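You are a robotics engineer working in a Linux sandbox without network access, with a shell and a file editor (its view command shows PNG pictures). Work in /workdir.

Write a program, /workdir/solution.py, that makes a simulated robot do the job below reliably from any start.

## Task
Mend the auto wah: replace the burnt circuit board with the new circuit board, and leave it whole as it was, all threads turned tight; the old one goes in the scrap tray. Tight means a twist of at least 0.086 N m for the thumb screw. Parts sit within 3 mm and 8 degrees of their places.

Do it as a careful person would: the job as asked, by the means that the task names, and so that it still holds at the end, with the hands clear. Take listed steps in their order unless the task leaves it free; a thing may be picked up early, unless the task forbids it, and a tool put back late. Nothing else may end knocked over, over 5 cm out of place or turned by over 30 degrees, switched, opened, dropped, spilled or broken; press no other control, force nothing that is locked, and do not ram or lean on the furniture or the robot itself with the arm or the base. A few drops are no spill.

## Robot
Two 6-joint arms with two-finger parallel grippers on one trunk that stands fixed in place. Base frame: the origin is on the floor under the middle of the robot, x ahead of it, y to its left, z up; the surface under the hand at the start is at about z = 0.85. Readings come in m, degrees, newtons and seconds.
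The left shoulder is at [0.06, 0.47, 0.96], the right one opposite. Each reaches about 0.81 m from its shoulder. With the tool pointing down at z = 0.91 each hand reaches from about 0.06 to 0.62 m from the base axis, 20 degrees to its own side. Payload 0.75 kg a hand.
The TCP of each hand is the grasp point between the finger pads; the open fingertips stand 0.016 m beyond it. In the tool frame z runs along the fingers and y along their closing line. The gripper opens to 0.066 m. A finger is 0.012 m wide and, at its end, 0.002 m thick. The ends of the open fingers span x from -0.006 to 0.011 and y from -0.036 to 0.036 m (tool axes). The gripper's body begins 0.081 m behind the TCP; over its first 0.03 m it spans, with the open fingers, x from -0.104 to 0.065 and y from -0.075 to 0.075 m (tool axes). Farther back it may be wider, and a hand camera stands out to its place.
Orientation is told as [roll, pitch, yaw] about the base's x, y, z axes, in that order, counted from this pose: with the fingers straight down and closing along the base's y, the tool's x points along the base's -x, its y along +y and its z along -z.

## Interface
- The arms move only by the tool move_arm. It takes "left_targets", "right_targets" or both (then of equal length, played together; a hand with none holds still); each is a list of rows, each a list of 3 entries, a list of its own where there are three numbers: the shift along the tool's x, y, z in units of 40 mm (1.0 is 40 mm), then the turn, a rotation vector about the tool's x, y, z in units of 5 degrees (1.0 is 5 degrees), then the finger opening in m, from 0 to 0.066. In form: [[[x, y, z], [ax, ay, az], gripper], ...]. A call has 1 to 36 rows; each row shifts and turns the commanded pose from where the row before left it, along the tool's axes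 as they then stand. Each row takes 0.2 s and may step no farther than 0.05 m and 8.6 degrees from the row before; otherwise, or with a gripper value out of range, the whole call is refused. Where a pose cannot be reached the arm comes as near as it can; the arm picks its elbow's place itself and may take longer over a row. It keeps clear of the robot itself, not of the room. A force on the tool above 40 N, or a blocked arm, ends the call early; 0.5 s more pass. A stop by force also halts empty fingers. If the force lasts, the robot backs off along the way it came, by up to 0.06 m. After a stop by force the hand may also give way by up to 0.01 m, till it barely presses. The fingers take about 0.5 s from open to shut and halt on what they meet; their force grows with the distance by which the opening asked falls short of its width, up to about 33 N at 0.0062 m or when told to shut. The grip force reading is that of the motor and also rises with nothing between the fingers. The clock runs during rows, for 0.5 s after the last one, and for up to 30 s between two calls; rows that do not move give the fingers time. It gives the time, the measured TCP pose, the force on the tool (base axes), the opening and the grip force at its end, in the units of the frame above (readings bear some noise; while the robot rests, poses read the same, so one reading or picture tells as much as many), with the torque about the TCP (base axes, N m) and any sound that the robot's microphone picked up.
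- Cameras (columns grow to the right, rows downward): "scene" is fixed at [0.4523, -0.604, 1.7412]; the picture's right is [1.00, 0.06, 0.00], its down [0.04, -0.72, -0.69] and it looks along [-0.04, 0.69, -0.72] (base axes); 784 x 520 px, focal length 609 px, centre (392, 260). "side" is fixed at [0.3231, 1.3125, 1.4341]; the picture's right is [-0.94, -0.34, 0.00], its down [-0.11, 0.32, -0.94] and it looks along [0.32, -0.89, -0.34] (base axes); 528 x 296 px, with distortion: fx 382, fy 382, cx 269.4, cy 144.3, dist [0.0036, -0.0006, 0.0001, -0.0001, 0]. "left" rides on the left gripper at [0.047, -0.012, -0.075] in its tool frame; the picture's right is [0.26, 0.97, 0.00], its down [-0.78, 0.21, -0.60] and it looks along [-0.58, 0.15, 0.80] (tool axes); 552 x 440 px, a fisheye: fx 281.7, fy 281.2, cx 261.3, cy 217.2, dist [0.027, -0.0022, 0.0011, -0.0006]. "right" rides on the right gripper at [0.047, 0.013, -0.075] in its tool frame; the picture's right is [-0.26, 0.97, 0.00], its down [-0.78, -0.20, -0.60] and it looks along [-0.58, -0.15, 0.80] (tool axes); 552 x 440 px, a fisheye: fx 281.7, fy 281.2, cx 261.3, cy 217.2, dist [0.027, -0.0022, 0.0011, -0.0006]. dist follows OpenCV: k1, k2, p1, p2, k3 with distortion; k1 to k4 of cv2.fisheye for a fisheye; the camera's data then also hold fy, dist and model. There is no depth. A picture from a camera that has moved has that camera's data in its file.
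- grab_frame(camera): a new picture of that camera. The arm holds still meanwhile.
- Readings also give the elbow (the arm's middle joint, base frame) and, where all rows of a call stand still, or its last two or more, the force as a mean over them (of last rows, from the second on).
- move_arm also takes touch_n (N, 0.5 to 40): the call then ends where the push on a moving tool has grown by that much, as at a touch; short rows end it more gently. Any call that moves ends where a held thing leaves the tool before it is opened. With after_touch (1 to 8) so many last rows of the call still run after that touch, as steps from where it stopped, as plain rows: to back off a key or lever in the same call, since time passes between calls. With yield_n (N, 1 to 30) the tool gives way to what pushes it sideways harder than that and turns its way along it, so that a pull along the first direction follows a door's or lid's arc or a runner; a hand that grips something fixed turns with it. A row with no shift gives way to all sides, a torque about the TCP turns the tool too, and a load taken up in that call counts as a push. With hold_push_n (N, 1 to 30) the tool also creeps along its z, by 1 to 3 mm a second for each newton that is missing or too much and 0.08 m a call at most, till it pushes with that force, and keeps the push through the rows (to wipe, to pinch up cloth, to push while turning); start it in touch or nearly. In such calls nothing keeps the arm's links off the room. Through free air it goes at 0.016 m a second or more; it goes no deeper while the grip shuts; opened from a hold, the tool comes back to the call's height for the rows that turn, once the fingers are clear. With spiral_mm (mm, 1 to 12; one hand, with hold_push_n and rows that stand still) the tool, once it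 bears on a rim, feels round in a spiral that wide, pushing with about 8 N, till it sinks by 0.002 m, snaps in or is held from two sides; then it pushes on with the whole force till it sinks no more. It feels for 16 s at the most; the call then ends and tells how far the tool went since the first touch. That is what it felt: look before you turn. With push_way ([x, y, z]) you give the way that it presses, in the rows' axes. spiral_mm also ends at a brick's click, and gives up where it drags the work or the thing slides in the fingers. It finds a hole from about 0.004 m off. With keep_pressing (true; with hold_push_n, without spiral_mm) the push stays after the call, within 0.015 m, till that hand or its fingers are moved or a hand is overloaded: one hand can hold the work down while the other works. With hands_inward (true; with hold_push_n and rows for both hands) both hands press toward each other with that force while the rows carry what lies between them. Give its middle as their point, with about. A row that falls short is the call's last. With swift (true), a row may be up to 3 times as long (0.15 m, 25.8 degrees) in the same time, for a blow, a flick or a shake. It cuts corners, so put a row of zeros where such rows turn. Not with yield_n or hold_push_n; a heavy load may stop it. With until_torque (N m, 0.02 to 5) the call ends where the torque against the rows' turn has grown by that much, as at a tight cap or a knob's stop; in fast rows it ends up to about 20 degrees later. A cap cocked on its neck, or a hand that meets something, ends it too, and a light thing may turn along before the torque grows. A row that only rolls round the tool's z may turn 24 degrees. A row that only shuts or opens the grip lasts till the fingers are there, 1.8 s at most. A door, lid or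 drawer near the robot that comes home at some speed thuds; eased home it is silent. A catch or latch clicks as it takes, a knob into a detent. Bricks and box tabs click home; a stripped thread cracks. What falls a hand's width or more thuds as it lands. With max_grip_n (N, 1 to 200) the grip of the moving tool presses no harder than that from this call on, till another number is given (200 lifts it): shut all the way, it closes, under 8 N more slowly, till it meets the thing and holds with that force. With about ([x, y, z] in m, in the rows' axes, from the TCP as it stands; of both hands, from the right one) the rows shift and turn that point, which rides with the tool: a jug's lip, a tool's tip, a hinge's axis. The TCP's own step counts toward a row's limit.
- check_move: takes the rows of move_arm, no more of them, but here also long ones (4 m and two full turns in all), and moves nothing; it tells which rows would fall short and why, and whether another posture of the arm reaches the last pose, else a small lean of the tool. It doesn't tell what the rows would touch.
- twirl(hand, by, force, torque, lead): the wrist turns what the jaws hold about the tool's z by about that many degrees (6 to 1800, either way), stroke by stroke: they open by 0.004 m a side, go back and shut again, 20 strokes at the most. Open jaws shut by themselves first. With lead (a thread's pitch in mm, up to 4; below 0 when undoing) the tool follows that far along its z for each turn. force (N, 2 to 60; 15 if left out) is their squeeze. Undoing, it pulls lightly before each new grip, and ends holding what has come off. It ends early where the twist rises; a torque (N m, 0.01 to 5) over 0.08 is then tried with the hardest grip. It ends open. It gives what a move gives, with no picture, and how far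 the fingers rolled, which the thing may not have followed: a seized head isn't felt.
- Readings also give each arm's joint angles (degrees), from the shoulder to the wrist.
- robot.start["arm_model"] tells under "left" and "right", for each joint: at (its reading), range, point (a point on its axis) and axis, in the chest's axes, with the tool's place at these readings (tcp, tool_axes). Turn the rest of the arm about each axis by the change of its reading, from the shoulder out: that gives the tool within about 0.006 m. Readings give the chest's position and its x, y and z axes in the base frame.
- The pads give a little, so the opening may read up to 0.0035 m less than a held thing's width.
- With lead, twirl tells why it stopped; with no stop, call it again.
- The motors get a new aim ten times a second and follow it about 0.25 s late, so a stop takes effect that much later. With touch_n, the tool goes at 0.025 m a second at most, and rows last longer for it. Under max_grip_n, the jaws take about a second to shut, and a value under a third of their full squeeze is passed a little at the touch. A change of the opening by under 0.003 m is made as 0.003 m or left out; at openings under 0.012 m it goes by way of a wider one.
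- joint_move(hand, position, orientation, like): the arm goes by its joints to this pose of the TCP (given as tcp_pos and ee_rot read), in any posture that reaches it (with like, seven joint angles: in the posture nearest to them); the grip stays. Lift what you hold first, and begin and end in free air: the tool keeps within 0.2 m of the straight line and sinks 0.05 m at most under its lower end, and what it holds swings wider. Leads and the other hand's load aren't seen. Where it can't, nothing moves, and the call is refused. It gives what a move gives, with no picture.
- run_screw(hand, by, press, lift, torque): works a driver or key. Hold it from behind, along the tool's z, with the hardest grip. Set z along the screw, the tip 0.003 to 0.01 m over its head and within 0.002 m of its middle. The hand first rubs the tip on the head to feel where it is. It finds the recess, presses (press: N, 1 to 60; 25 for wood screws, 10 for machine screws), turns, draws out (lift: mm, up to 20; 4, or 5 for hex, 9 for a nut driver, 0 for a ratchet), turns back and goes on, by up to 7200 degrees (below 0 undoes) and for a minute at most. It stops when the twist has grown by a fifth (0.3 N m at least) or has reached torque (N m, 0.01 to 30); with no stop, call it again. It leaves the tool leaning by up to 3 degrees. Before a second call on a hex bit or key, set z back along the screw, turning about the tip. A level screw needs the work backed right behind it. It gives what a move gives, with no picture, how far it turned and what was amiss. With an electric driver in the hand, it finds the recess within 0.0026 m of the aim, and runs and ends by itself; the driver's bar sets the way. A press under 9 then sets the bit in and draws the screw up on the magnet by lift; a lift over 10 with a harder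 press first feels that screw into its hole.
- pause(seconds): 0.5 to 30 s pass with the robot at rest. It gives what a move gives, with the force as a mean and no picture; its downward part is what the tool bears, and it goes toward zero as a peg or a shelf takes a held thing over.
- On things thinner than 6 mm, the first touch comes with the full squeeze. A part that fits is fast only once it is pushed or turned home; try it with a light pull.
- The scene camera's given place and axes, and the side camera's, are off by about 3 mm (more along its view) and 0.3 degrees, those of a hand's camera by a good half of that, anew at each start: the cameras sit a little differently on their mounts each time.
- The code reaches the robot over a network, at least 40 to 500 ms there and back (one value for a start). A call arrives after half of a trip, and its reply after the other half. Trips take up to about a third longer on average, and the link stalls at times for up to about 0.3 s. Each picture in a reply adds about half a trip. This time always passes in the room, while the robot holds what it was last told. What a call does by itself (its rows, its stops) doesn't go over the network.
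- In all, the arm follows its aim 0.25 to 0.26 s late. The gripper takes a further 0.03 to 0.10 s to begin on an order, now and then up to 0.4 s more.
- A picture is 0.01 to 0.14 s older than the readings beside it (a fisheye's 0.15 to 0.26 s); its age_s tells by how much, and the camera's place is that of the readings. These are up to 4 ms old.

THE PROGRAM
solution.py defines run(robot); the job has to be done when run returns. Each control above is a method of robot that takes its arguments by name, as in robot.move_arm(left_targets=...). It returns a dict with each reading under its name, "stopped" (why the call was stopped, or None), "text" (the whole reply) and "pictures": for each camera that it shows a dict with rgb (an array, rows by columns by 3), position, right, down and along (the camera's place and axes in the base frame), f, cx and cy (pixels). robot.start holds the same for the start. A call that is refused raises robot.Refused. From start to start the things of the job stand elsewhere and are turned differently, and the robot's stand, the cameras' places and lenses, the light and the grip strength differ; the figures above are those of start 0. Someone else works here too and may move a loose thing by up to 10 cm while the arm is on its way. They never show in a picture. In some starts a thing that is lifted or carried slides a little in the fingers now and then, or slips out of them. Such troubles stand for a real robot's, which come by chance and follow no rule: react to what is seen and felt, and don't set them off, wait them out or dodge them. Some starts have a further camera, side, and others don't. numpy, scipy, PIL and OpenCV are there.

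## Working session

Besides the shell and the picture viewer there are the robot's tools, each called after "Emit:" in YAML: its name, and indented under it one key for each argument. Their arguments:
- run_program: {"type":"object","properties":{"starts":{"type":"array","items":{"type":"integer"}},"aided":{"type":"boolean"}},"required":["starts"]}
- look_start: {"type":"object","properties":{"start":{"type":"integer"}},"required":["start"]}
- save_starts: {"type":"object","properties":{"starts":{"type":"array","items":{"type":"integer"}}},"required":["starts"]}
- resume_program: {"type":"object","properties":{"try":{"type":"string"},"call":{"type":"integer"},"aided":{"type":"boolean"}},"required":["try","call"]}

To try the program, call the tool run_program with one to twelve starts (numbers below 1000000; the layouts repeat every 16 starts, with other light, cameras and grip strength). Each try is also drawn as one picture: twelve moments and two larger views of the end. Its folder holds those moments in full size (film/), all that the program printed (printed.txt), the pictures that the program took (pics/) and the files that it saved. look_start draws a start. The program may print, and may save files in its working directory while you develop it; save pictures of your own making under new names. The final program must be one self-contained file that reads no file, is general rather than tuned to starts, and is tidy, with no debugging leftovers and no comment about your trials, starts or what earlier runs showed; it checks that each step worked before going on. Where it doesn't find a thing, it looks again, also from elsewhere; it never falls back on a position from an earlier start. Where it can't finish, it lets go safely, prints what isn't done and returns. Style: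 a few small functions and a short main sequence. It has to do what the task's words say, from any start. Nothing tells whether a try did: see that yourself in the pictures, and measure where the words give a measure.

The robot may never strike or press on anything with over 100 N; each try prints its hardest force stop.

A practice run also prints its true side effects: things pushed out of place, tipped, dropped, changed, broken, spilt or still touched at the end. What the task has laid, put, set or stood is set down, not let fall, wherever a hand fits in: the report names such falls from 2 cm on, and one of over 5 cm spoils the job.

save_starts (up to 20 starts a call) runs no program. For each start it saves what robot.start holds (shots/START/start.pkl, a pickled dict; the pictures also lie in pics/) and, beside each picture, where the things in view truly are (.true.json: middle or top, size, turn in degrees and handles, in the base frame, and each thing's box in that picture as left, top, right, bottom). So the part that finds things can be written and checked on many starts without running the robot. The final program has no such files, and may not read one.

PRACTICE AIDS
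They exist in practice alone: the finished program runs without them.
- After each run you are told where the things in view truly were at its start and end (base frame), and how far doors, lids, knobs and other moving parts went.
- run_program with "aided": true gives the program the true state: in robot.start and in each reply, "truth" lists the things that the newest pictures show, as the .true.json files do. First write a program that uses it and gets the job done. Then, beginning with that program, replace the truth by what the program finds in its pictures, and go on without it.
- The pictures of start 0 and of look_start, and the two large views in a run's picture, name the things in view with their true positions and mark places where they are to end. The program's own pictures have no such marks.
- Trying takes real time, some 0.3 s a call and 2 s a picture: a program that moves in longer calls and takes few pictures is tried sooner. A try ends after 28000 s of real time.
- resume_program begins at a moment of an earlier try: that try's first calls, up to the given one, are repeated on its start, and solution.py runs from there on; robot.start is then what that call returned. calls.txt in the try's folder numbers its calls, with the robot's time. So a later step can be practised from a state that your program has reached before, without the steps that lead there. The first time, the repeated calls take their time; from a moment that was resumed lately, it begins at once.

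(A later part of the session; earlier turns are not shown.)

Emit:
run_program:
  starts: [134,135,136,137,138,139,140,141,142,143,144,145]

```text
start 134: the program ran to its end; ended at 1591 s after 1009 calls; force stops 0; side effects: none; picture: runs/051_start134/film.png
truly, at the start (base frame, m): new circuit board middle [0.285, -0.26, 0.859], turned 69.0 degrees; back plate middle [0.36, -0.03, 0.912], turned -90.0 degrees; thumb screw middle [0.36, 0.021, 0.91], turned -90.0 degrees; thumb screw middle [0.36, -0.081, 0.91], turned -90.0 degrees; wah scrap top [0.455, -0.208, 0.854], turned -90.0 degrees; wah pedal case middle [0.36, -0.03, 0.883], turned -90.0 degrees; scrap tray middle [0.455, -0.208, 0.864], turned -90.0 degrees; nine-volt battery middle [0.585, -0.165, 0.874], turned -117.0 degrees; nine-volt battery middle [0.6, -0.07, 0.874], turned -98.0 degrees; spare pickup middle [0.619, -0.268, 0.859], turned -70.0 degrees; test button middle [0.614, 0.062, 0.887], slid to -0.0 (shut 0.0, open 0.004); nine-volt battery middle [0.645, -0.105, 0.874], turned -56.0 degrees; battery tester middle [0.63, 0.04, 0.865], turned -90.0 degrees; tip tinner tin lid middle [0.59, 0.23, 0.865], turned -90.0 degrees; tip tinner tin middle [0.59, 0.23, 0.857], turned -90.0 degrees; guitar pick middle [0.546, 0.277, 0.851], turned 21.0 degrees
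truly, at the end (base frame, m): new circuit board middle [0.36, -0.03, 0.893], turned -90.0 degrees; back plate middle [0.36, -0.03, 0.912], turned -90.0 degrees; thumb screw middle [0.359, 0.021, 0.91], turned 21.0 degrees; thumb screw middle [0.36, -0.081, 0.91], turned 35.0 degrees; burnt circuit board middle [0.454, -0.208, 0.863], turned -89.0 degrees; wah scrap top [0.455, -0.207, 0.854], turned -90.0 degrees; scrap tray middle [0.455, -0.207, 0.864], turned -90.0 degrees; guitar pick middle [0.562, 0.33, 0.851], turned -16.0 degrees; guitar pick middle [0.546, 0.277, 0.851], turned 21.0 degrees; jack socket middle [0.626, 0.38, 0.883], turned -90.0 degrees; old tone pot middle [0.624, 0.32, 0.875], turned -90.0 degrees; soldering jig middle [0.63, 0.35, 0.865], turned -90.0 degrees; tip tinner tin lid middle [0.59, 0.23, 0.865], turned -90.0 degrees; tip tinner tin middle [0.59, 0.23, 0.857], turned -90.0 degrees; spare pickup middle [0.619, -0.268, 0.859], turned -70.0 degrees; nine-volt battery middle [0.585, -0.165, 0.874], turned -117.0 degrees
truly, parts that move: test button slides from 0 (shut) to 4 (open) mm: -0 at the start, -0 to -0 on the way, -0 at the end
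Setback: the new board has shifted.
Setback: the new board was not where it had been.
The auto wah is mended.

start 135: the program ran to its end; ended at 1385 s after 1010 calls; force stops 0; side effects: none; picture: runs/051_start135/film.png
truly, at the start (base frame, m): new circuit board middle [0.296, -0.168, 0.859], turned -158.0 degrees; back plate middle [0.36, 0.07, 0.912], turned -90.0 degrees; thumb screw middle [0.36, 0.121, 0.91], turned -90.0 degrees; thumb screw middle [0.36, 0.019, 0.91], turned -90.0 degrees; wah scrap top [0.443, -0.131, 0.854], turned -88.0 degrees; wah pedal case middle [0.36, 0.07, 0.883], turned -90.0 degrees; scrap tray middle [0.443, -0.131, 0.864], turned -88.0 degrees; test button middle [0.614, 0.162, 0.887], slid to -0.0 (shut 0.0, open 0.004); guitar pick middle [0.546, 0.377, 0.851], turned 21.0 degrees; tip tinner tin lid middle [0.59, 0.33, 0.865], turned -90.0 degrees; nine-volt battery middle [0.585, -0.065, 0.874], turned -117.0 degrees; tip tinner tin middle [0.59, 0.33, 0.857], turned -90.0 degrees; nine-volt battery middle [0.6, 0.03, 0.874], turned -98.0 degrees; battery tester middle [0.63, 0.14, 0.865], turned -90.0 degrees; guitar pick middle [0.562, 0.43, 0.851], turned -16.0 degrees; spare pickup middle [0.619, -0.168, 0.859], turned -70.0 degrees
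truly, at the end (base frame, m): new circuit board middle [0.36, 0.071, 0.893], turned -90.0 degrees; back plate middle [0.359, 0.071, 0.912], turned -90.0 degrees; thumb screw middle [0.359, 0.121, 0.91], turned 28.0 degrees; thumb screw middle [0.359, 0.019, 0.91], turned 19.0 degrees; burnt circuit board middle [0.441, -0.131, 0.863], turned -87.0 degrees; wah scrap top [0.443, -0.13, 0.854], turned -88.0 degrees; guitar pick middle [0.546, 0.377, 0.851], turned 21.0 degrees; guitar pick middle [0.562, 0.43, 0.851], turned -16.0 degrees; tip tinner tin lid middle [0.59, 0.33, 0.865], turned -90.0 degrees; tip tinner tin middle [0.59, 0.33, 0.857], turned -90.0 degrees; scrap tray middle [0.443, -0.13, 0.864], turned -88.0 degrees; old tone pot middle [0.624, 0.42, 0.875], turned -90.0 degrees; jack socket middle [0.626, 0.48, 0.883], turned -90.0 degrees; soldering jig middle [0.63, 0.45, 0.865], turned -90.0 degrees; wah pedal case middle [0.359, 0.07, 0.883], turned -90.0 degrees; desoldering wick middle [0.669, 0.299, 0.854], turned -75.0 degrees
truly, parts that move: test button slides from 0 (shut) to 4 (open) mm: -0 at the start, -0 to -0 on the way, -0 at the end
The auto wah is mended.

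start 136: the program ran to its end; ended at 1184 s after 998 calls; force stops 0; side effects: none; picture: runs/051_start136/film.png
truly, at the start (base frame, m): new circuit board middle [0.28, -0.083, 0.859], turned -85.0 degrees; back plate middle [0.36, 0.12, 0.912], turned -90.0 degrees; thumb screw middle [0.36, 0.171, 0.91], turned -90.0 degrees; thumb screw middle [0.36, 0.069, 0.91], turned -90.0 degrees; wah scrap top [0.432, -0.071, 0.854], turned -102.0 degrees; wah pedal case middle [0.36, 0.12, 0.883], turned -90.0 degrees; scrap tray middle [0.432, -0.071, 0.864], turned -102.0 degrees; test button middle [0.614, 0.212, 0.887], slid to -0.0 (shut 0.0, open 0.004); tip tinner tin lid middle [0.59, 0.38, 0.865], turned -90.0 degrees; guitar pick middle [0.546, 0.427, 0.851], turned 21.0 degrees; tip tinner tin middle [0.59, 0.38, 0.857], turned -90.0 degrees; battery tester middle [0.63, 0.19, 0.865], turned -90.0 degrees; nine-volt battery middle [0.585, -0.015, 0.874], turned -117.0 degrees; nine-volt battery middle [0.6, 0.08, 0.874], turned -98.0 degrees; guitar pick middle [0.562, 0.48, 0.851], turned -16.0 degrees; desoldering wick middle [0.669, 0.349, 0.854], turned -75.0 degrees
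truly, at the end (base frame, m): new circuit board middle [0.36, 0.12, 0.893], turned -89.0 degrees; back plate middle [0.36, 0.12, 0.912], turned -89.0 degrees; thumb screw middle [0.359, 0.171, 0.91], turned 36.0 degrees; thumb screw middle [0.36, 0.069, 0.91], turned 22.0 degrees; burnt circuit board middle [0.434, -0.072, 0.863], turned -86.0 degrees; wah scrap top [0.432, -0.071, 0.854], turned -102.0 degrees; guitar pick middle [0.546, 0.427, 0.851], turned 21.0 degrees; wah pedal case middle [0.36, 0.12, 0.883], turned -89.0 degrees; guitar pick middle [0.562, 0.48, 0.851], turned -16.0 degrees; tip tinner tin lid middle [0.59, 0.38, 0.865], turned -90.0 degrees; tip tinner tin middle [0.59, 0.38, 0.857], turned -90.0 degrees; old tone pot middle [0.624, 0.47, 0.875], turned -90.0 degrees; soldering jig middle [0.63, 0.5, 0.865], turned -90.0 degrees; jack socket middle [0.626, 0.53, 0.883], turned -90.0 degrees; test button middle [0.614, 0.212, 0.887], slid to -0.0 (shut 0.0, open 0.004); desoldering wick middle [0.669, 0.349, 0.854], turned -75.0 degrees
truly, parts that move: test button slides from 0 (shut) to 4 (open) mm: -0 at the start, -0 to -0 on the way, -0 at the end
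The auto wah is mended.

start 137: the program ran to its end; ended at 1413 s after 996 calls; force stops 0; side effects: none; picture: runs/051_start137/film.png
truly, at the start (base frame, m): new circuit board middle [0.284, -0.008, 0.859], turned -92.0 degrees; back plate middle [0.36, 0.17, 0.912], turned -90.0 degrees; thumb screw middle [0.36, 0.221, 0.91], turned -90.0 degrees; thumb screw middle [0.36, 0.119, 0.91], turned -90.0 degrees; wah scrap top [0.422, -0.024, 0.854], turned -95.0 degrees; wah pedal case middle [0.36, 0.17, 0.883], turned -90.0 degrees; test button middle [0.614, 0.262, 0.887], slid to -0.0 (shut 0.0, open 0.004); tip tinner tin lid middle [0.59, 0.43, 0.865], turned -90.0 degrees; guitar pick middle [0.546, 0.477, 0.851], turned 21.0 degrees
truly, at the end (base frame, m): new circuit board middle [0.359, 0.17, 0.893], turned -90.0 degrees; back plate middle [0.36, 0.171, 0.912], turned -90.0 degrees; thumb screw middle [0.359, 0.221, 0.91], turned 21.0 degrees; thumb screw middle [0.36, 0.119, 0.91], turned 35.0 degrees; burnt circuit board middle [0.424, -0.025, 0.863], turned -79.0 degrees; wah scrap top [0.422, -0.024, 0.854], turned -95.0 degrees; wah pedal case middle [0.36, 0.17, 0.883], turned -90.0 degrees; guitar pick middle [0.546, 0.477, 0.851], turned 21.0 degrees; tip tinner tin lid middle [0.59, 0.43, 0.865], turned -90.0 degrees; tip tinner tin middle [0.59, 0.43, 0.857], turned -90.0 degrees; guitar pick middle [0.562, 0.53, 0.851], turned -16.0 degrees; test button middle [0.614, 0.262, 0.887], slid to -0.0 (shut 0.0, open 0.004); old tone pot middle [0.624, 0.52, 0.875], turned -90.0 degrees; soldering jig middle [0.63, 0.55, 0.865], turned -90.0 degrees; jack socket middle [0.626, 0.58, 0.883], turned -90.0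 degrees; desoldering wick middle [0.669, 0.399, 0.854], turned -75.0 degrees
truly, parts that move: test button slides from 0 (shut) to 4 (open) mm: -0 at the start, -0 to -0 on the way, -0 at the end
The auto wah is mended.

start 138: the program ran to its end; ended at 1181 s after 969 calls; force stops 0; side effects: none; picture: runs/051_start138/film.png
truly, at the start (base frame, m): new circuit board middle [0.33, -0.184, 0.859], turned -18.0 degrees; back plate middle [0.41, 0.02, 0.912], turned -90.0 degrees; thumb screw middle [0.41, 0.071, 0.91], turned -90.0 degrees; thumb screw middle [0.41, -0.031, 0.91], turned -90.0 degrees; wah scrap top [0.51, -0.139, 0.854], turned 98.0 degrees; wah pedal case middle [0.41, 0.02, 0.883], turned -90.0 degrees; scrap tray middle [0.51, -0.139, 0.864], turned 98.0 degrees; nine-volt battery middle [0.635, -0.115, 0.874], turned -117.0 degrees; test button middle [0.664, 0.112, 0.887], slid to -0.0 (shut 0.0, open 0.004)
truly, at the end (base frame, m): new circuit board middle [0.41, 0.02, 0.893], turned -89.0 degrees; back plate middle [0.41, 0.019, 0.912], turned -90.0 degrees; thumb screw middle [0.409, 0.071, 0.91], turned 31.0 degrees; thumb screw middle [0.41, -0.031, 0.91], turned 19.0 degrees; burnt circuit board middle [0.508, -0.135, 0.863], turned -83.0 degrees; wah scrap top [0.51, -0.138, 0.854], turned 98.0 degrees; guitar pick middle [0.596, 0.327, 0.851], turned 21.0 degrees; guitar pick middle [0.612, 0.38, 0.851], turned -16.0 degrees; scrap tray middle [0.51, -0.138, 0.864], turned 98.0 degrees; tip tinner tin lid middle [0.64, 0.28, 0.865], turned -90.0 degrees; tip tinner tin middle [0.64, 0.28, 0.857], turned -90.0 degrees; old tone pot middle [0.674, 0.37, 0.875], turned -90.0 degrees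; jack socket middle [0.676, 0.43, 0.883], turned -90.0 degrees; soldering jig middle [0.68, 0.4, 0.865], turned -90.0 degrees
truly, parts that move: test button slides from 0 (shut) to 4 (open) mm: -0 at the start, -0 to -0 on the way, -0 at the end
The auto wah is mended.

start 139: the program ran to its end; ended at 1328 s after 1030 calls; force stops 0; side effects: none; picture: runs/051_start139/film.png
truly, at the start (base frame, m): new circuit board middle [0.362, -0.09, 0.859], turned 6.0 degrees; back plate middle [0.41, 0.17, 0.912], turned -90.0 degrees; thumb screw middle [0.41, 0.221, 0.91], turned -90.0 degrees; thumb screw middle [0.41, 0.119, 0.91], turned -90.0 degrees; wah scrap top [0.477, 0.033, 0.854], turned 178.0 degrees; wah pedal case middle [0.41, 0.17, 0.883], turned -90.0 degrees; scrap tray middle [0.477, 0.033, 0.864], turned 178.0 degrees; test button middle [0.664, 0.262, 0.887], slid to -0.0 (shut 0.0, open 0.004); nine-volt battery middle [0.65, 0.13, 0.874], turned -98.0 degrees; battery tester middle [0.68, 0.24, 0.865], turned -90.0 degrees; tip tinner tin lid middle [0.64, 0.43, 0.865], turned -90.0 degrees; guitar pick middle [0.596, 0.477, 0.851], turned 21.0 degrees; tip tinner tin middle [0.64, 0.43, 0.857], turned -90.0 degrees; nine-volt battery middle [0.635, 0.035, 0.874], turned -117.0 degrees; nine-volt battery middle [0.695, 0.095, 0.874], turned -56.0 degrees
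truly, at the end (base frame, m): new circuit board middle [0.41, 0.17, 0.893], turned -90.0 degrees; back plate middle [0.41, 0.17, 0.912], turned -90.0 degrees; thumb screw middle [0.409, 0.221, 0.91], turned 32.0 degrees; thumb screw middle [0.41, 0.119, 0.91], turned 28.0 degrees; burnt circuit board middle [0.479, 0.033, 0.863], turned -17.0 degrees; wah scrap top [0.477, 0.032, 0.854], turned 178.0 degrees; wah pedal case middle [0.41, 0.17, 0.883], turned -90.0 degrees; guitar pick middle [0.596, 0.477, 0.851], turned 21.0 degrees; tip tinner tin lid middle [0.64, 0.43, 0.865], turned -90.0 degrees; guitar pick middle [0.612, 0.53, 0.851], turned -16.0 degrees; tip tinner tin middle [0.64, 0.43, 0.857], turned -90.0 degrees; old tone pot middle [0.674, 0.52, 0.875], turned -90.0 degrees; test button middle [0.664, 0.262, 0.887], slid to -0.0 (shut 0.0, open 0.004)
truly, parts that move: test button slides from 0 (shut) to 4 (open) mm: -0 at the start, -0 to -0 on the way, -0 at the end
The auto wah is mended.

start 140: the program ran to its end; ended at 1208 s after 1004 calls; force stops 0; side effects: none; picture: runs/051_start140/film.png
truly, at the start (base frame, m): new circuit board middle [0.339, 0.008, 0.859], turned -106.0 degrees; back plate middle [0.41, 0.17, 0.912], turned -90.0 degrees; thumb screw middle [0.41, 0.221, 0.91], turned -90.0 degrees; thumb screw middle [0.41, 0.119, 0.91], turned -90.0 degrees; wah scrap top [0.469, -0.052, 0.854], turned -88.0 degrees; scrap tray middle [0.469, -0.052, 0.864], turned -88.0 degrees; wah pedal case middle [0.41, 0.17, 0.883], turned -90.0 degrees; nine-volt battery middle [0.635, 0.035, 0.874], turned -117.0 degrees; nine-volt battery middle [0.65, 0.13, 0.874], turned -98.0 degrees
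truly, at the end (base frame, m): new circuit board middle [0.41, 0.17, 0.893], turned -89.0 degrees; back plate middle [0.41, 0.17, 0.912], turned -89.0 degrees; thumb screw middle [0.41, 0.221, 0.91], turned 2.0 degrees; thumb screw middle [0.411, 0.119, 0.91], turned 15.0 degrees; burnt circuit board middle [0.473, -0.054, 0.863], turned -72.0 degrees; wah scrap top [0.469, -0.052, 0.854], turned -88.0 degrees; wah pedal case middle [0.41, 0.17, 0.883], turned -89.0 degrees; guitar pick middle [0.596, 0.477, 0.851], turned 21.0 degrees; tip tinner tin lid middle [0.64, 0.43, 0.865], turned -90.0 degrees; guitar pick middle [0.612, 0.53, 0.851], turned -16.0 degrees; tip tinner tin middle [0.64, 0.43, 0.857], turned -90.0 degrees; old tone pot middle [0.674, 0.52, 0.875], turned -90.0 degrees; test button middle [0.664, 0.262, 0.887], slid to -0.0 (shut 0.0, open 0.004)
truly, parts that move: test button slides from 0 (shut) to 4 (open) mm: -0 at the start, -0 to -0 on the way, -0 at the end
The auto wah is mended.

start 141: the program ran to its end; ended at 1225 s after 945 calls; force stops 0; side effects: none; picture: runs/051_start141/film.png
truly, at the start (base frame, m): new circuit board middle [0.334, -0.168, 0.859], turned 92.0 degrees; back plate middle [0.41, -0.03, 0.912], turned -90.0 degrees; thumb screw middle [0.41, 0.021, 0.91], turned -90.0 degrees; thumb screw middle [0.41, -0.081, 0.91], turned -90.0 degrees; wah scrap top [0.497, -0.212, 0.854], turned -78.0 degrees; wah pedal case middle [0.41, -0.03, 0.883], turned -90.0 degrees; scrap tray middle [0.497, -0.212, 0.864], turned -78.0 degrees; nine-volt battery middle [0.635, -0.165, 0.874], turned -117.0 degrees; spare pickup middle [0.669, -0.268, 0.859], turned -70.0 degrees;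 nine-volt battery middle [0.65, -0.07, 0.874], turned -98.0 degrees; test button middle [0.664, 0.062, 0.887], slid to -0.0 (shut 0.0, open 0.004); nine-volt battery middle [0.695, -0.105, 0.874], turned -56.0 degrees; guitar pick middle [0.596, 0.277, 0.851], turned 21.0 degrees
truly, at the end (base frame, m): new circuit board middle [0.409, -0.031, 0.893], turned -90.0 degrees; back plate middle [0.409, -0.031, 0.912], turned -90.0 degrees; thumb screw middle [0.409, 0.021, 0.91], turned 6.0 degrees; thumb screw middle [0.41, -0.081, 0.91], turned 29.0 degrees; burnt circuit board middle [0.497, -0.212, 0.863], turned -78.0 degrees; wah scrap top [0.498, -0.212, 0.854], turned -78.0 degrees; scrap tray middle [0.498, -0.212, 0.864], turned -78.0 degrees; guitar pick middle [0.612, 0.33, 0.851], turned -16.0 degrees; guitar pick middle [0.596, 0.277, 0.851], turned 21.0 degrees; jack socket middle [0.676, 0.38, 0.883], turned -90.0 degrees; old tone pot middle [0.674, 0.32, 0.875], turned -90.0 degrees; soldering jig middle [0.68, 0.35, 0.865], turned -90.0 degrees; tip tinner tin lid middle [0.64, 0.23, 0.865], turned -90.0 degrees; tip tinner tin middle [0.64, 0.23, 0.857], turned -90.0 degrees
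truly, parts that move: test button slides from 0 (shut) to 4 (open) mm: -0 at the start, -0 to -0 on the way, -0 at the end
The auto wah is mended.

start 142: the program ran to its end; ended at 1479 s after 1228 calls; force stops 0; side effects: none; picture: runs/051_start142/film.png
truly, at the start (base frame, m): new circuit board middle [0.348, -0.027, 0.859], turned 30.0 degrees; back plate middle [0.41, 0.12, 0.912], turned -90.0 degrees; thumb screw middle [0.41, 0.171, 0.91], turned -90.0 degrees; thumb screw middle [0.41, 0.069, 0.91], turned -90.0 degrees; wah scrap top [0.51, -0.081, 0.854], turned -120.0 degrees; wah pedal case middle [0.41, 0.12, 0.883], turned -90.0 degrees; scrap tray middle [0.51, -0.081, 0.864], turned -120.0 degrees; nine-volt battery middle [0.635, -0.015, 0.874], turned -117.0 degrees; nine-volt battery middle [0.65, 0.08, 0.874], turned -98.0 degrees
truly, at the end (base frame, m): new circuit board middle [0.41, 0.12, 0.893], turned -90.0 degrees; back plate middle [0.41, 0.12, 0.912], turned -90.0 degrees; thumb screw middle [0.409, 0.171, 0.91], turned 17.0 degrees; thumb screw middle [0.41, 0.069, 0.91], turned -20.0 degrees; burnt circuit board middle [0.511, -0.081, 0.863], turned 60.0 degrees; wah scrap top [0.51, -0.081, 0.854], turned -120.0 degrees; wah pedal case middle [0.41, 0.12, 0.883], turned -90.0 degrees; guitar pick middle [0.596, 0.427, 0.851], turned 21.0 degrees; guitar pick middle [0.612, 0.48, 0.851], turned -16.0 degrees; tip tinner tin lid middle [0.64, 0.38, 0.865], turned -90.0 degrees; tip tinner tin middle [0.64, 0.38, 0.857], turned -90.0 degrees; old tone pot middle [0.674, 0.47, 0.875], turned -90.0 degrees; soldering jig middle [0.68, 0.5, 0.865], turned -90.0 degrees; jack socket middle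 [0.677, 0.53, 0.883], turned -90.0 degrees
truly, parts that move: test button slides from 0 (shut) to 4 (open) mm: -0 at the start, -0 to -0 on the way, -0 at the end
Setback: the new board has shifted.
Setback: the new board was not where it had been.
The auto wah is mended.

start 143: the program ran to its end; ended at 1261 s after 986 calls; force stops 0; side effects: none; picture: runs/051_start143/film.png
truly, at the start (base frame, m): new circuit board middle [0.342, -0.089, 0.859], turned -95.0 degrees; back plate middle [0.41, 0.07, 0.912], turned -90.0 degrees; thumb screw middle [0.41, 0.121, 0.91], turned -90.0 degrees; thumb screw middle [0.41, 0.019, 0.91], turned -90.0 degrees; wah scrap top [0.465, -0.144, 0.854], turned -86.0 degrees; wah pedal case middle [0.41, 0.07, 0.883], turned -90.0 degrees; scrap tray middle [0.465, -0.144, 0.864], turned -86.0 degrees; nine-volt battery middle [0.635, -0.065, 0.874], turned -117.0 degrees; nine-volt battery middle [0.65, 0.03, 0.874], turned -98.0 degrees; test button middle [0.664, 0.162, 0.887], slid to -0.0 (shut 0.0, open 0.004)
truly, at the end (base frame, m): new circuit board middle [0.41, 0.07, 0.893], turned -90.0 degrees; back plate middle [0.41, 0.071, 0.912], turned -90.0 degrees; thumb screw middle [0.409, 0.121, 0.91], turned 28.0 degrees; thumb screw middle [0.41, 0.019, 0.91], turned 23.0 degrees; burnt circuit board middle [0.464, -0.142, 0.863], turned -85.0 degrees; wah scrap top [0.465, -0.144, 0.854], turned -86.0 degrees; guitar pick middle [0.596, 0.377, 0.851], turned 21.0 degrees; guitar pick middle [0.612, 0.43, 0.851], turned -16.0 degrees; scrap tray middle [0.465, -0.144, 0.864], turned -86.0 degrees; wah pedal case middle [0.41, 0.07, 0.883], turned -90.0 degrees; tip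 tinner tin lid middle [0.64, 0.33, 0.865], turned -90.0 degrees; tip tinner tin middle [0.64, 0.33, 0.857], turned -90.0 degrees; old tone pot middle [0.674, 0.42, 0.875], turned -90.0 degrees; jack socket middle [0.677, 0.48, 0.883], turned -90.0 degrees; soldering jig middle [0.68, 0.45, 0.865], turned -90.0 degrees
truly, parts that move: test button slides from 0 (shut) to 4 (open) mm: -0 at the start, -0 to -0 on the way, -0 at the end
Setback: the left hand was stopped: stopped in row 1 (left hand): the held thing left the tool; the commanded pose is now the measured one.
The auto wah is mended.

start 144: the program ran to its end; ended at 1304 s after 1121 calls; force stops 0; side effects: none; picture: runs/051_start144/film.png
truly, at the start (base frame, m): new circuit board middle [0.299, -0.129, 0.859], turned 97.0 degrees; back plate middle [0.36, 0.07, 0.912], turned -90.0 degrees; thumb screw middle [0.36, 0.121, 0.91], turned -90.0 degrees; thumb screw middle [0.36, 0.019, 0.91], turned -90.0 degrees; wah scrap top [0.459, -0.117, 0.854], turned -89.0 degrees; wah pedal case middle [0.36, 0.07, 0.883], turned -90.0 degrees; scrap tray middle [0.459, -0.117, 0.864], turned -89.0 degrees; test button middle [0.614, 0.162, 0.887], slid to -0.0 (shut 0.0, open 0.004); nine-volt battery middle [0.6, 0.03, 0.874], turned -98.0 degrees; tip tinner tin lid middle [0.59, 0.33, 0.865], turned -90.0 degrees; battery tester middle [0.63, 0.14, 0.865], turned -90.0 degrees; guitar pick middle [0.546, 0.377, 0.851], turned 21.0 degrees; tip tinner tin middle [0.59, 0.33, 0.857], turned -90.0 degrees; nine-volt battery middle [0.585, -0.065, 0.874], turned -117.0 degrees; guitar pick middle [0.562, 0.43, 0.851], turned -16.0 degrees; nine-volt battery middle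 [0.645, -0.005, 0.874], turned -56.0 degrees
truly, at the end (base frame, m): new circuit board middle [0.359, 0.071, 0.893], turned -90.0 degrees; back plate middle [0.36, 0.071, 0.912], turned -90.0 degrees; thumb screw middle [0.359, 0.121, 0.91], turned 17.0 degrees; thumb screw middle [0.36, 0.019, 0.91], turned 27.0 degrees; burnt circuit board middle [0.459, -0.114, 0.863], turned -89.0 degrees; wah scrap top [0.46, -0.116, 0.854], turned -89.0 degrees; guitar pick middle [0.546, 0.377, 0.851], turned 21.0 degrees; guitar pick middle [0.562, 0.43, 0.851], turned -16.0 degrees; tip tinner tin lid middle [0.59, 0.33, 0.865], turned -90.0 degrees; tip tinner tin middle [0.59, 0.33, 0.857], turned -90.0 degrees; old tone pot middle [0.624, 0.42, 0.875], turned -90.0 degrees; jack socket middle [0.627, 0.48, 0.883], turned -90.0 degrees; soldering jig middle [0.63, 0.45, 0.865], turned -90.0 degrees; wah pedal case middle [0.359, 0.07, 0.883], turned -90.0 degrees; scrap tray middle [0.46, -0.116, 0.864], turned -89.0 degrees; desoldering wick middle [0.669, 0.298, 0.854], turned -75.0 degrees
truly, parts that move: test button slides from 0 (shut) to 4 (open) mm: -0 at the start, -0 to -0 on the way, -0 at the end
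The auto wah is mended.

start 145: the program ran to its end; ended at 1836 s after 1487 calls; force stops 0; side effects: none; picture: runs/051_start145/film.png
truly, at the start (base frame, m): new circuit board middle [0.356, -0.087, 0.859], turned -4.0 degrees; back plate middle [0.41, 0.12, 0.912], turned -90.0 degrees; thumb screw middle [0.41, 0.171, 0.91], turned -90.0 degrees; thumb screw middle [0.41, 0.069, 0.91], turned -90.0 degrees; wah scrap top [0.502, -0.07, 0.854], turned -92.0 degrees; wah pedal case middle [0.41, 0.12, 0.883], turned -90.0 degrees; scrap tray middle [0.502, -0.07, 0.864], turned -92.0 degrees; test button middle [0.664, 0.212, 0.887], slid to -0.0 (shut 0.0, open 0.004); guitar pick middle [0.596, 0.427, 0.851], turned 21.0 degrees; tip tinner tin lid middle [0.64, 0.38, 0.865], turned -90.0 degrees; tip tinner tin middle [0.64, 0.38, 0.857], turned -90.0 degrees; battery tester middle [0.68, 0.19, 0.865], turned -90.0 degrees; nine-volt battery middle [0.65, 0.08, 0.874], turned -98.0 degrees; nine-volt battery middle [0.635, -0.015, 0.874], turned -117.0 degrees; guitar pick middle [0.612, 0.48, 0.851], turned -16.0 degrees
truly, at the end (base frame, m): new circuit board middle [0.409, 0.12, 0.893], turned -90.0 degrees; back plate middle [0.409, 0.12, 0.912], turned -90.0 degrees; thumb screw middle [0.409, 0.171, 0.91], turned 28.0 degrees; thumb screw middle [0.41, 0.069, 0.91], turned 25.0 degrees; burnt circuit board middle [0.502, -0.069, 0.863], turned 73.0 degrees; wah scrap top [0.502, -0.07, 0.854], turned -92.0 degrees; guitar pick middle [0.596, 0.427, 0.851], turned 21.0 degrees; wah pedal case middle [0.41, 0.12, 0.883], turned -90.0 degrees; guitar pick middle [0.612, 0.48, 0.851], turned -16.0 degrees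; tip tinner tin lid middle [0.64, 0.38, 0.865], turned -90.0 degrees; tip tinner tin middle [0.64, 0.38, 0.857], turned -90.0 degrees; old tone pot middle [0.674, 0.47, 0.875], turned -90.0 degrees; soldering jig middle [0.68, 0.5, 0.865], turned -90.0 degrees; jack socket middle [0.677, 0.53, 0.883], turned -90.0 degrees
truly, parts that move: test button slides from 0 (shut) to 4 (open) mm: -0 at the start, -0 to -0 on the way, -0 at the end
Setback: the new board doesn't go home.
The auto wah is mended.
```

```bash
cd /workdir && cat dev/batt_sheet.py dev/strip.py && python3 dev/batt_sheet.py 051 && head -c 1500 runs/051_start145/calls.txt; ls runs/051_start145 runs/051_start145/pics | head -20
```

```text
import sys, glob, os, json, numpy as np, cv2
tiles=[]
for d in sorted(glob.glob(f'/workdir/runs/{sys.argv[1]}_*')):
    fs=[f for f in glob.glob(d+'/pics/*_left.png')+glob.glob(d+'/pics/*_right.png')]
    fs.sort(key=lambda f:int(os.path.basename(f).split('_')[0]))
    cnt=[]
    for f in fs:
        im=cv2.imread(f).astype(int); c=im[60:330,130:430]
        cnt.append(((c[...,0]-c[...,1]>25)&(c[...,0]-c[...,2]>45)).sum())
    cnt=np.array(cnt)
    big=np.where(cnt>0.8*np.percentile(cnt,97))[0]
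    k=big[-1]
    while k+1<len(fs) and cnt[k+1]>0.3*cnt[big[-1]] and k<big[-1]+1: k+=1
    im=cv2.imread(fs[k])[20:380,60:490]; im=cv2.resize(im,(358,300))
    cv2.putText(im,os.path.basename(d)+' '+os.path.basename(fs[k])[:-4],(4,16),0,0.5,(0,255,255),1)
    tiles.append(im)
while len(tiles)%4: tiles.append(0*tiles[0])
cv2.imwrite('/workdir/dev/c.png',np.vstack([np.hstack(tiles[i:i+4]) for i in range(0,len(tiles),4)]))
import sys, glob, os, numpy as np, cv2
d,lo,hi,step=sys.argv[1],int(sys.argv[2]),int(sys.argv[3]),int(sys.argv[4])
fs=[f for f in glob.glob(f'/workdir/runs/{d}/pics/*.png') if lo<=int(os.path.basename(f).split('_')[0])<=hi]
fs.sort(key=lambda f:int(os.path.basename(f).split('_')[0]))
tiles=[]
for f in fs[::step]:
    im=cv2.resize(cv2.imread(f),(220,176)); cv2.putText(im,os.path.basename(f)[:-4],(4,16),0,0.5,(0,255,255),1); tiles.append(im)
while len(tiles)%7: tiles.append(0*tiles[0])
cv2.imwrite(sys.argv[5],np.vstack([np.hstack(tiles[i:i+7]) for i in range(0,len(tiles),7)]))
print(len(fs))
1 0.2 s grab_frame
2 1.6 s grab_frame
3 2.2 s grab_frame
4 6.4 s move_arm
5 8.7 s move_arm
6 9.9 s pause
7 10.1 s grab_frame
8 14.5 s move_arm
9 15.6 s pause
10 15.8 s grab_frame
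11 17.3 s move_arm
12 18.2 s move_arm
13 19.4 s pause
14 19.6 s grab_frame
15 22.9 s move_arm
16 24.0 s move_arm
17 25.2 s pause
18 25.4 s grab_frame
19 26.4 s move_arm
20 27.4 s move_arm
21 28.3 s move_arm
22 29.2 s move_arm
23 30.5 s move_arm
24 34.4 s move_arm
25 36.4 s move_arm
26 40.7 s move_arm
27 41.9 s pause
28 42.1 s grab_frame
29 43.2 s move_arm
30 44.1 s move_arm
31 45.1 s move_arm
32 46.0 s move_arm
33 47.3 s move_arm
34 51.2 s move_arm
35 52.7 s move_arm
36 57.0 s move_arm
37 58.2 s pause
38 58.4 s grab_frame
39 59.4 s move_arm
40 60.3 s move_arm
41 61.2 s move_arm
42 62.1 s move_arm
43 63.0 s move_arm
44 64.3 s move_arm
45 68.2 s move_arm
46 69.8 s move_arm
47 74.1 s move_arm
48 75.3 s pause
49 75.5 s grab_frame
50 76.5 s move_arm
51 77.4 s move_arm
52 78.3 s move_arm
53 79.3 s move_arm
54 80.2 s move_arm
55 81.5 s move_arm
56 85.4 s move_arm
57 87.0 s move_arm
58 91.3 s move_arm
59 92.2 s move_arm
60 93.4 s pause
61 93.6 s grab_frame
62 94.7 s move_arm
63 95.6 s move_arm
64 96.5 s move_arm
65 97.4 s move_arm
66 98.4 s move_arm
67 99.7 s move_arm
68 103.8 s move_arm
69 105.3 s move_arm
70 109.6 s move_arm
71 110.8 s pause
72 111.0 s grab_frame
73 112.0 s move_arm
74 112.9 s move_arm
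75 113.8 s move_arm
76 114.7 s move_arm
77 115.6 s move_arm
78 116.9 s move_arm
79 120.8 s move_arm
80 12runs/051_start145:
calls.txt
film
film.png
pics
printed.txt
solution.py

runs/051_start145/pics:
000_left.json
000_left.png
000_right.json
000_right.png
000_scene.json
000_scene.png
000_side.json
000_side.png
001_scene.json
001_scene.png
002_scene.json
```

View /workdir/dev/c.png

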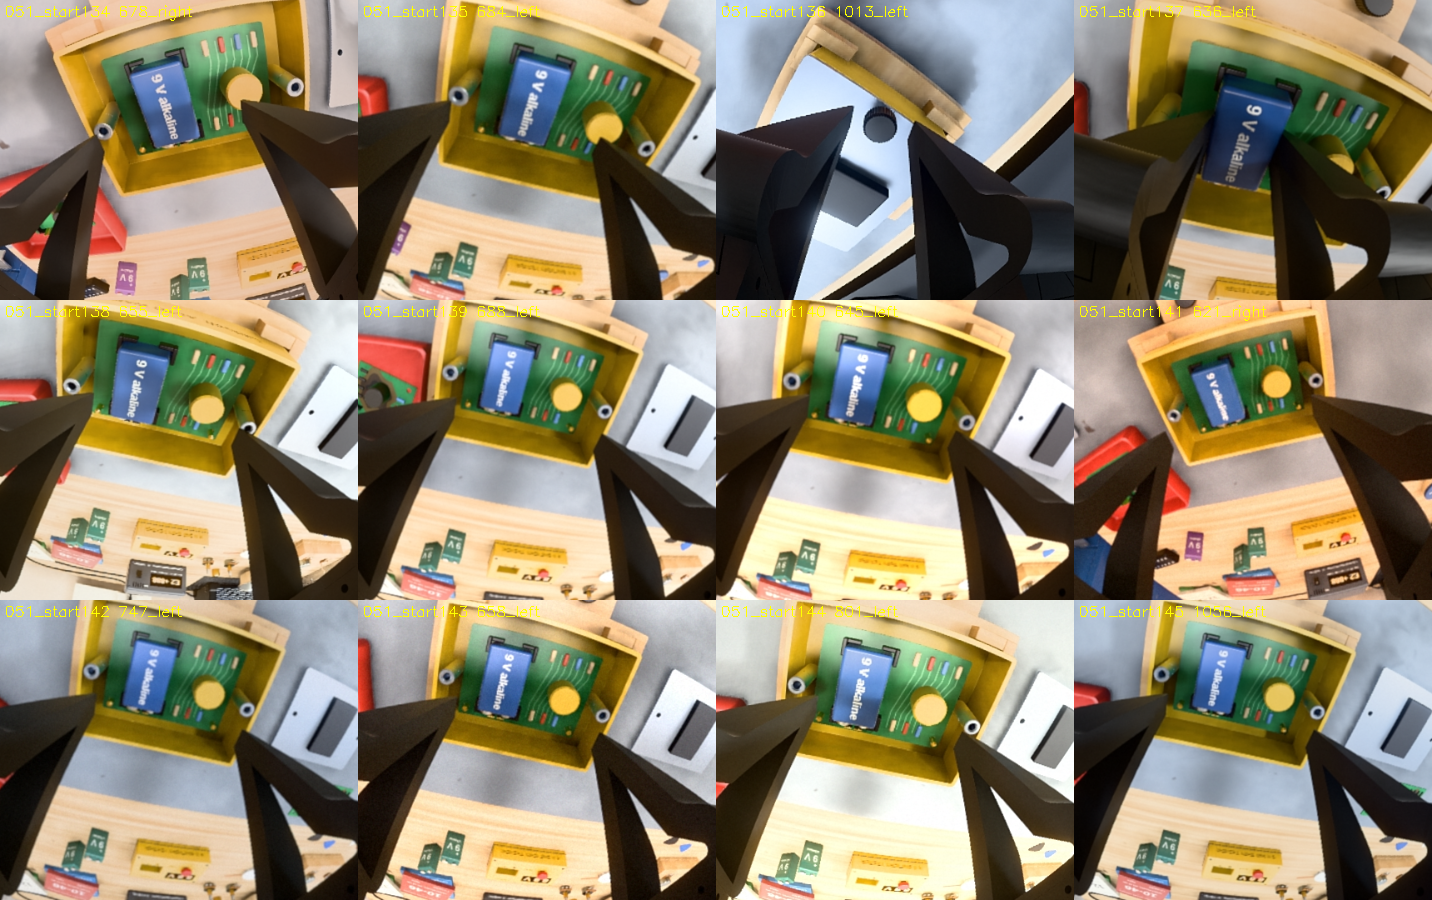

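```bash
cd /workdir && python3 dev/strip.py 051_start136 600 700 1 dev/c1.png; python3 dev/strip.py 051_start137 600 700 1 dev/c2.png; python3 - <<'EOF'
import cv2,numpy as np
cv2.imwrite('/workdir/dev/c.png',np.vstack([cv2.imread('/workdir/dev/c1.png'),cv2.imread('/workdir/dev/c2.png')]))
EOF
grep -v -E "^[0-9]+ [0-9.]+ s (move_arm|pause|grab_frame)$" runs/051_start1*/calls.txt | grep -v -i torque | cut -c1-200 | head -20; python3 dev/strip.py 051_start145 440 1000 2 dev/d.png
```

```text
14
16
68
```

View /workdir/dev/c.png

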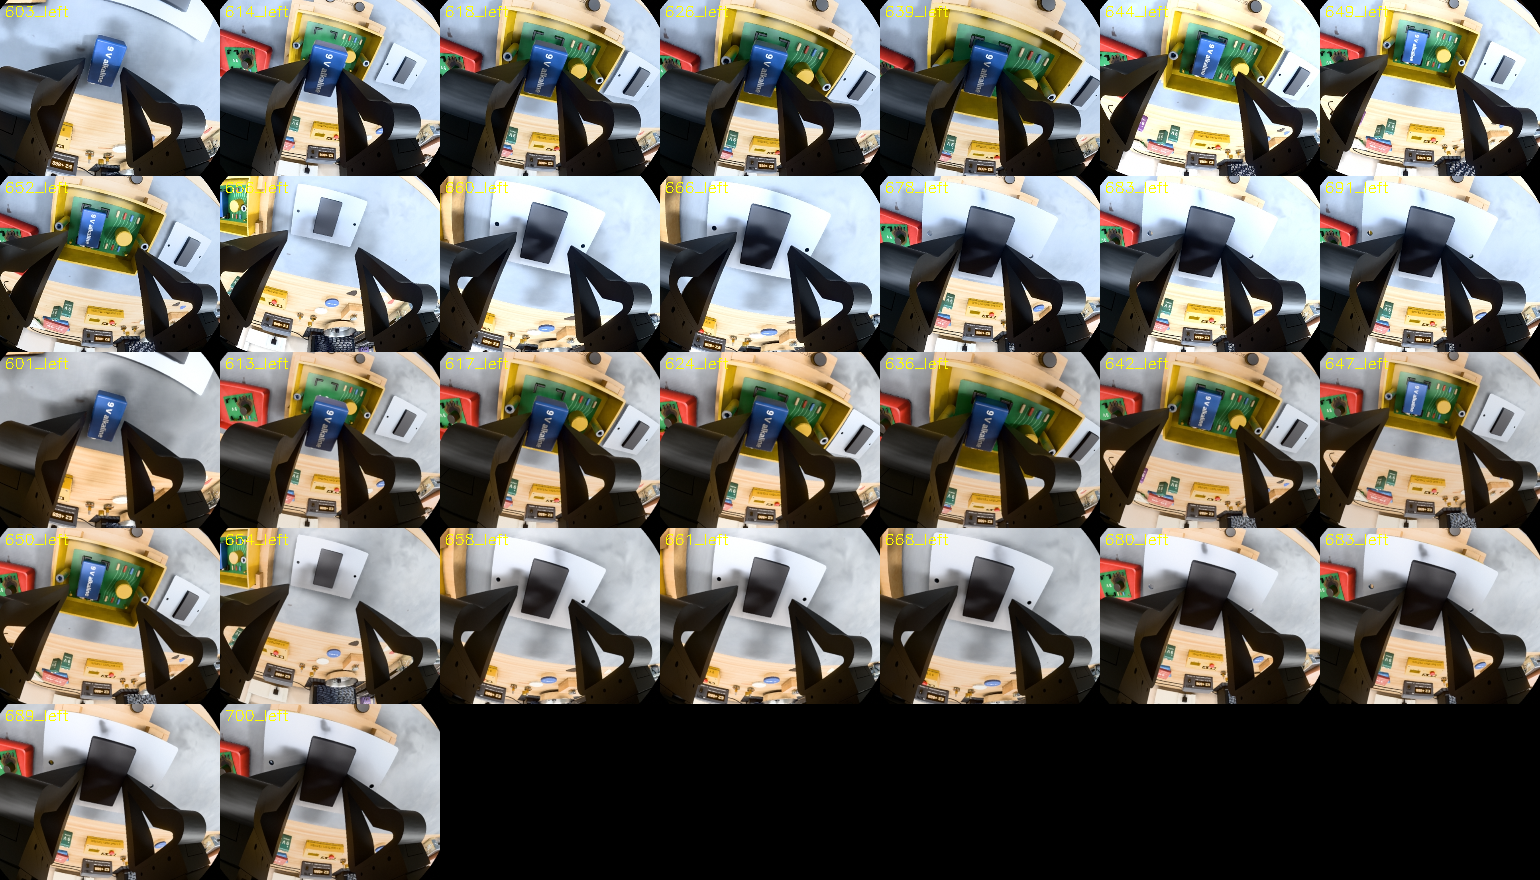

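View /workdir/dev/d.png

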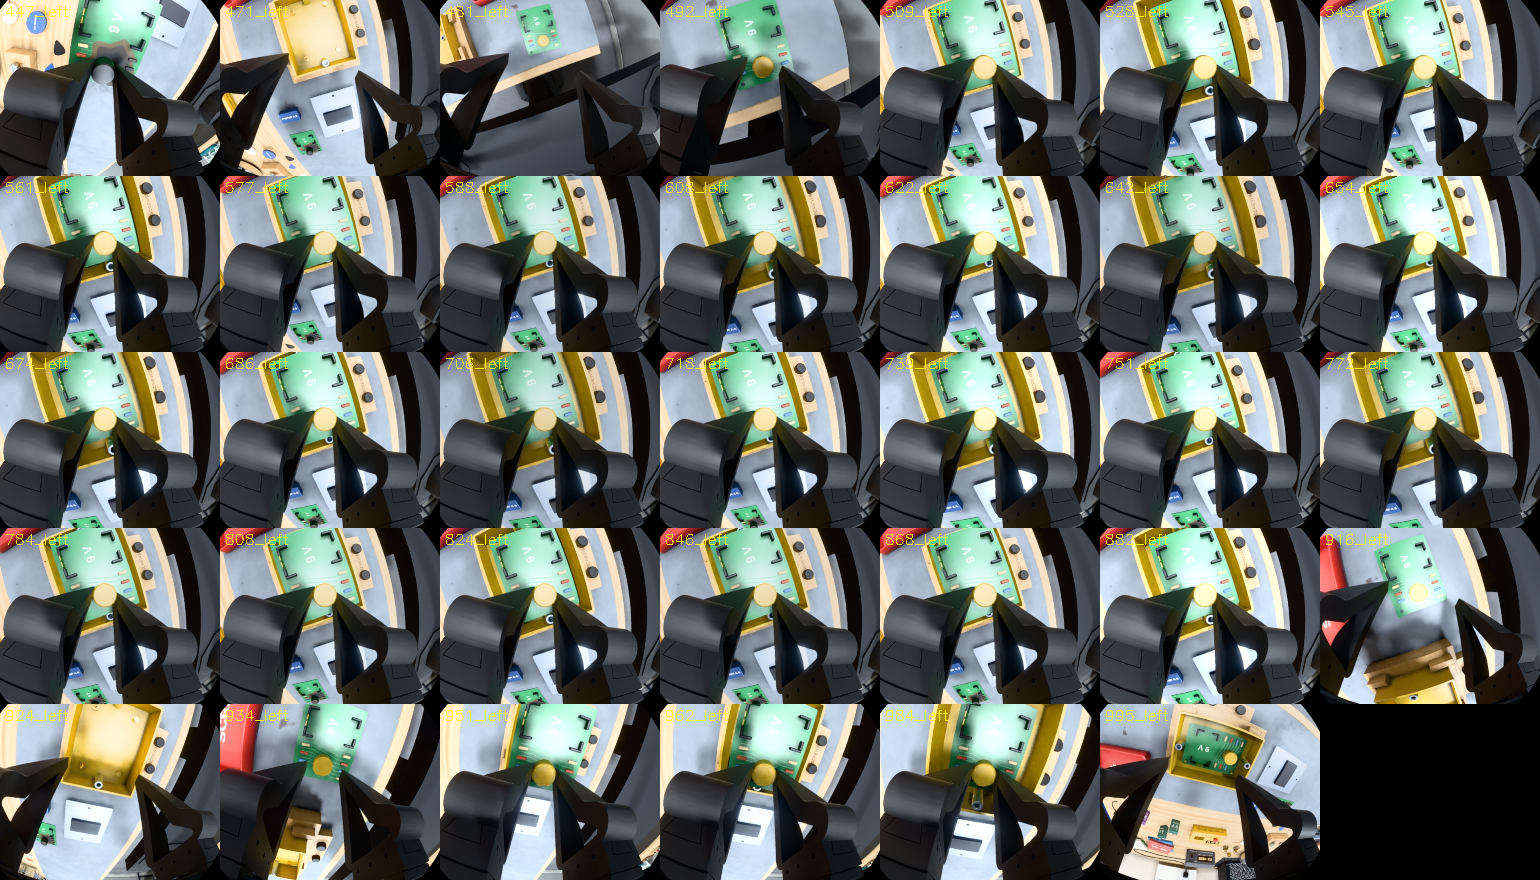

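```bash
cd /workdir && for s in 134 142 143; do echo $s; grep -v -E "^[0-9]+ [0-9.]+ s (move_arm|pause|grab_frame)$" runs/051_start$s/calls.txt | cut -c1-160 | head -8; ls runs/051_start$s/pics/*scene.png | xargs -n1 basename | tr '\n' ' '; echo; done; python3 dev/strip.py 051_start143 270 720 2 dev/c.png
```

```text
134
000_scene.png 001_scene.png 002_scene.png 003_scene.png 
142
000_scene.png 001_scene.png 002_scene.png 003_scene.png 
143
000_scene.png 001_scene.png 002_scene.png 003_scene.png 
63
```

View /workdir/dev/c.png

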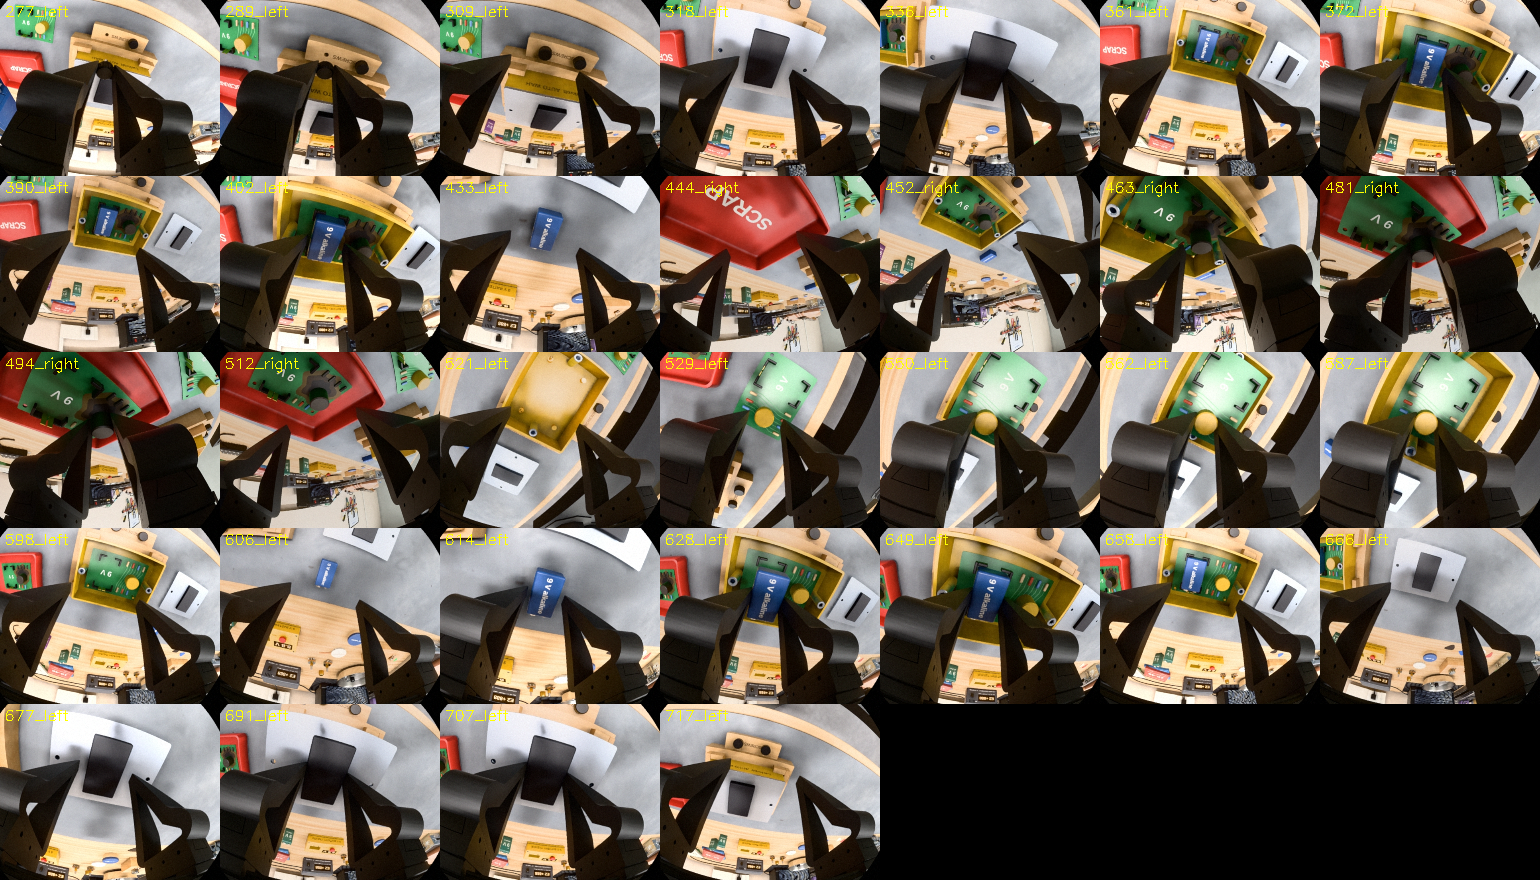

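```bash
cd /workdir && python3 dev/strip.py 051_start134 470 620 1 dev/c1.png; python3 dev/strip.py 051_start142 440 620 1 dev/c2.png; python3 - <<'EOF'
import cv2,numpy as np
cv2.imwrite('/workdir/dev/c.png',np.vstack([cv2.imread('/workdir/dev/c1.png'),cv2.imread('/workdir/dev/c2.png')]))
EOF
```

```text
27
28
```

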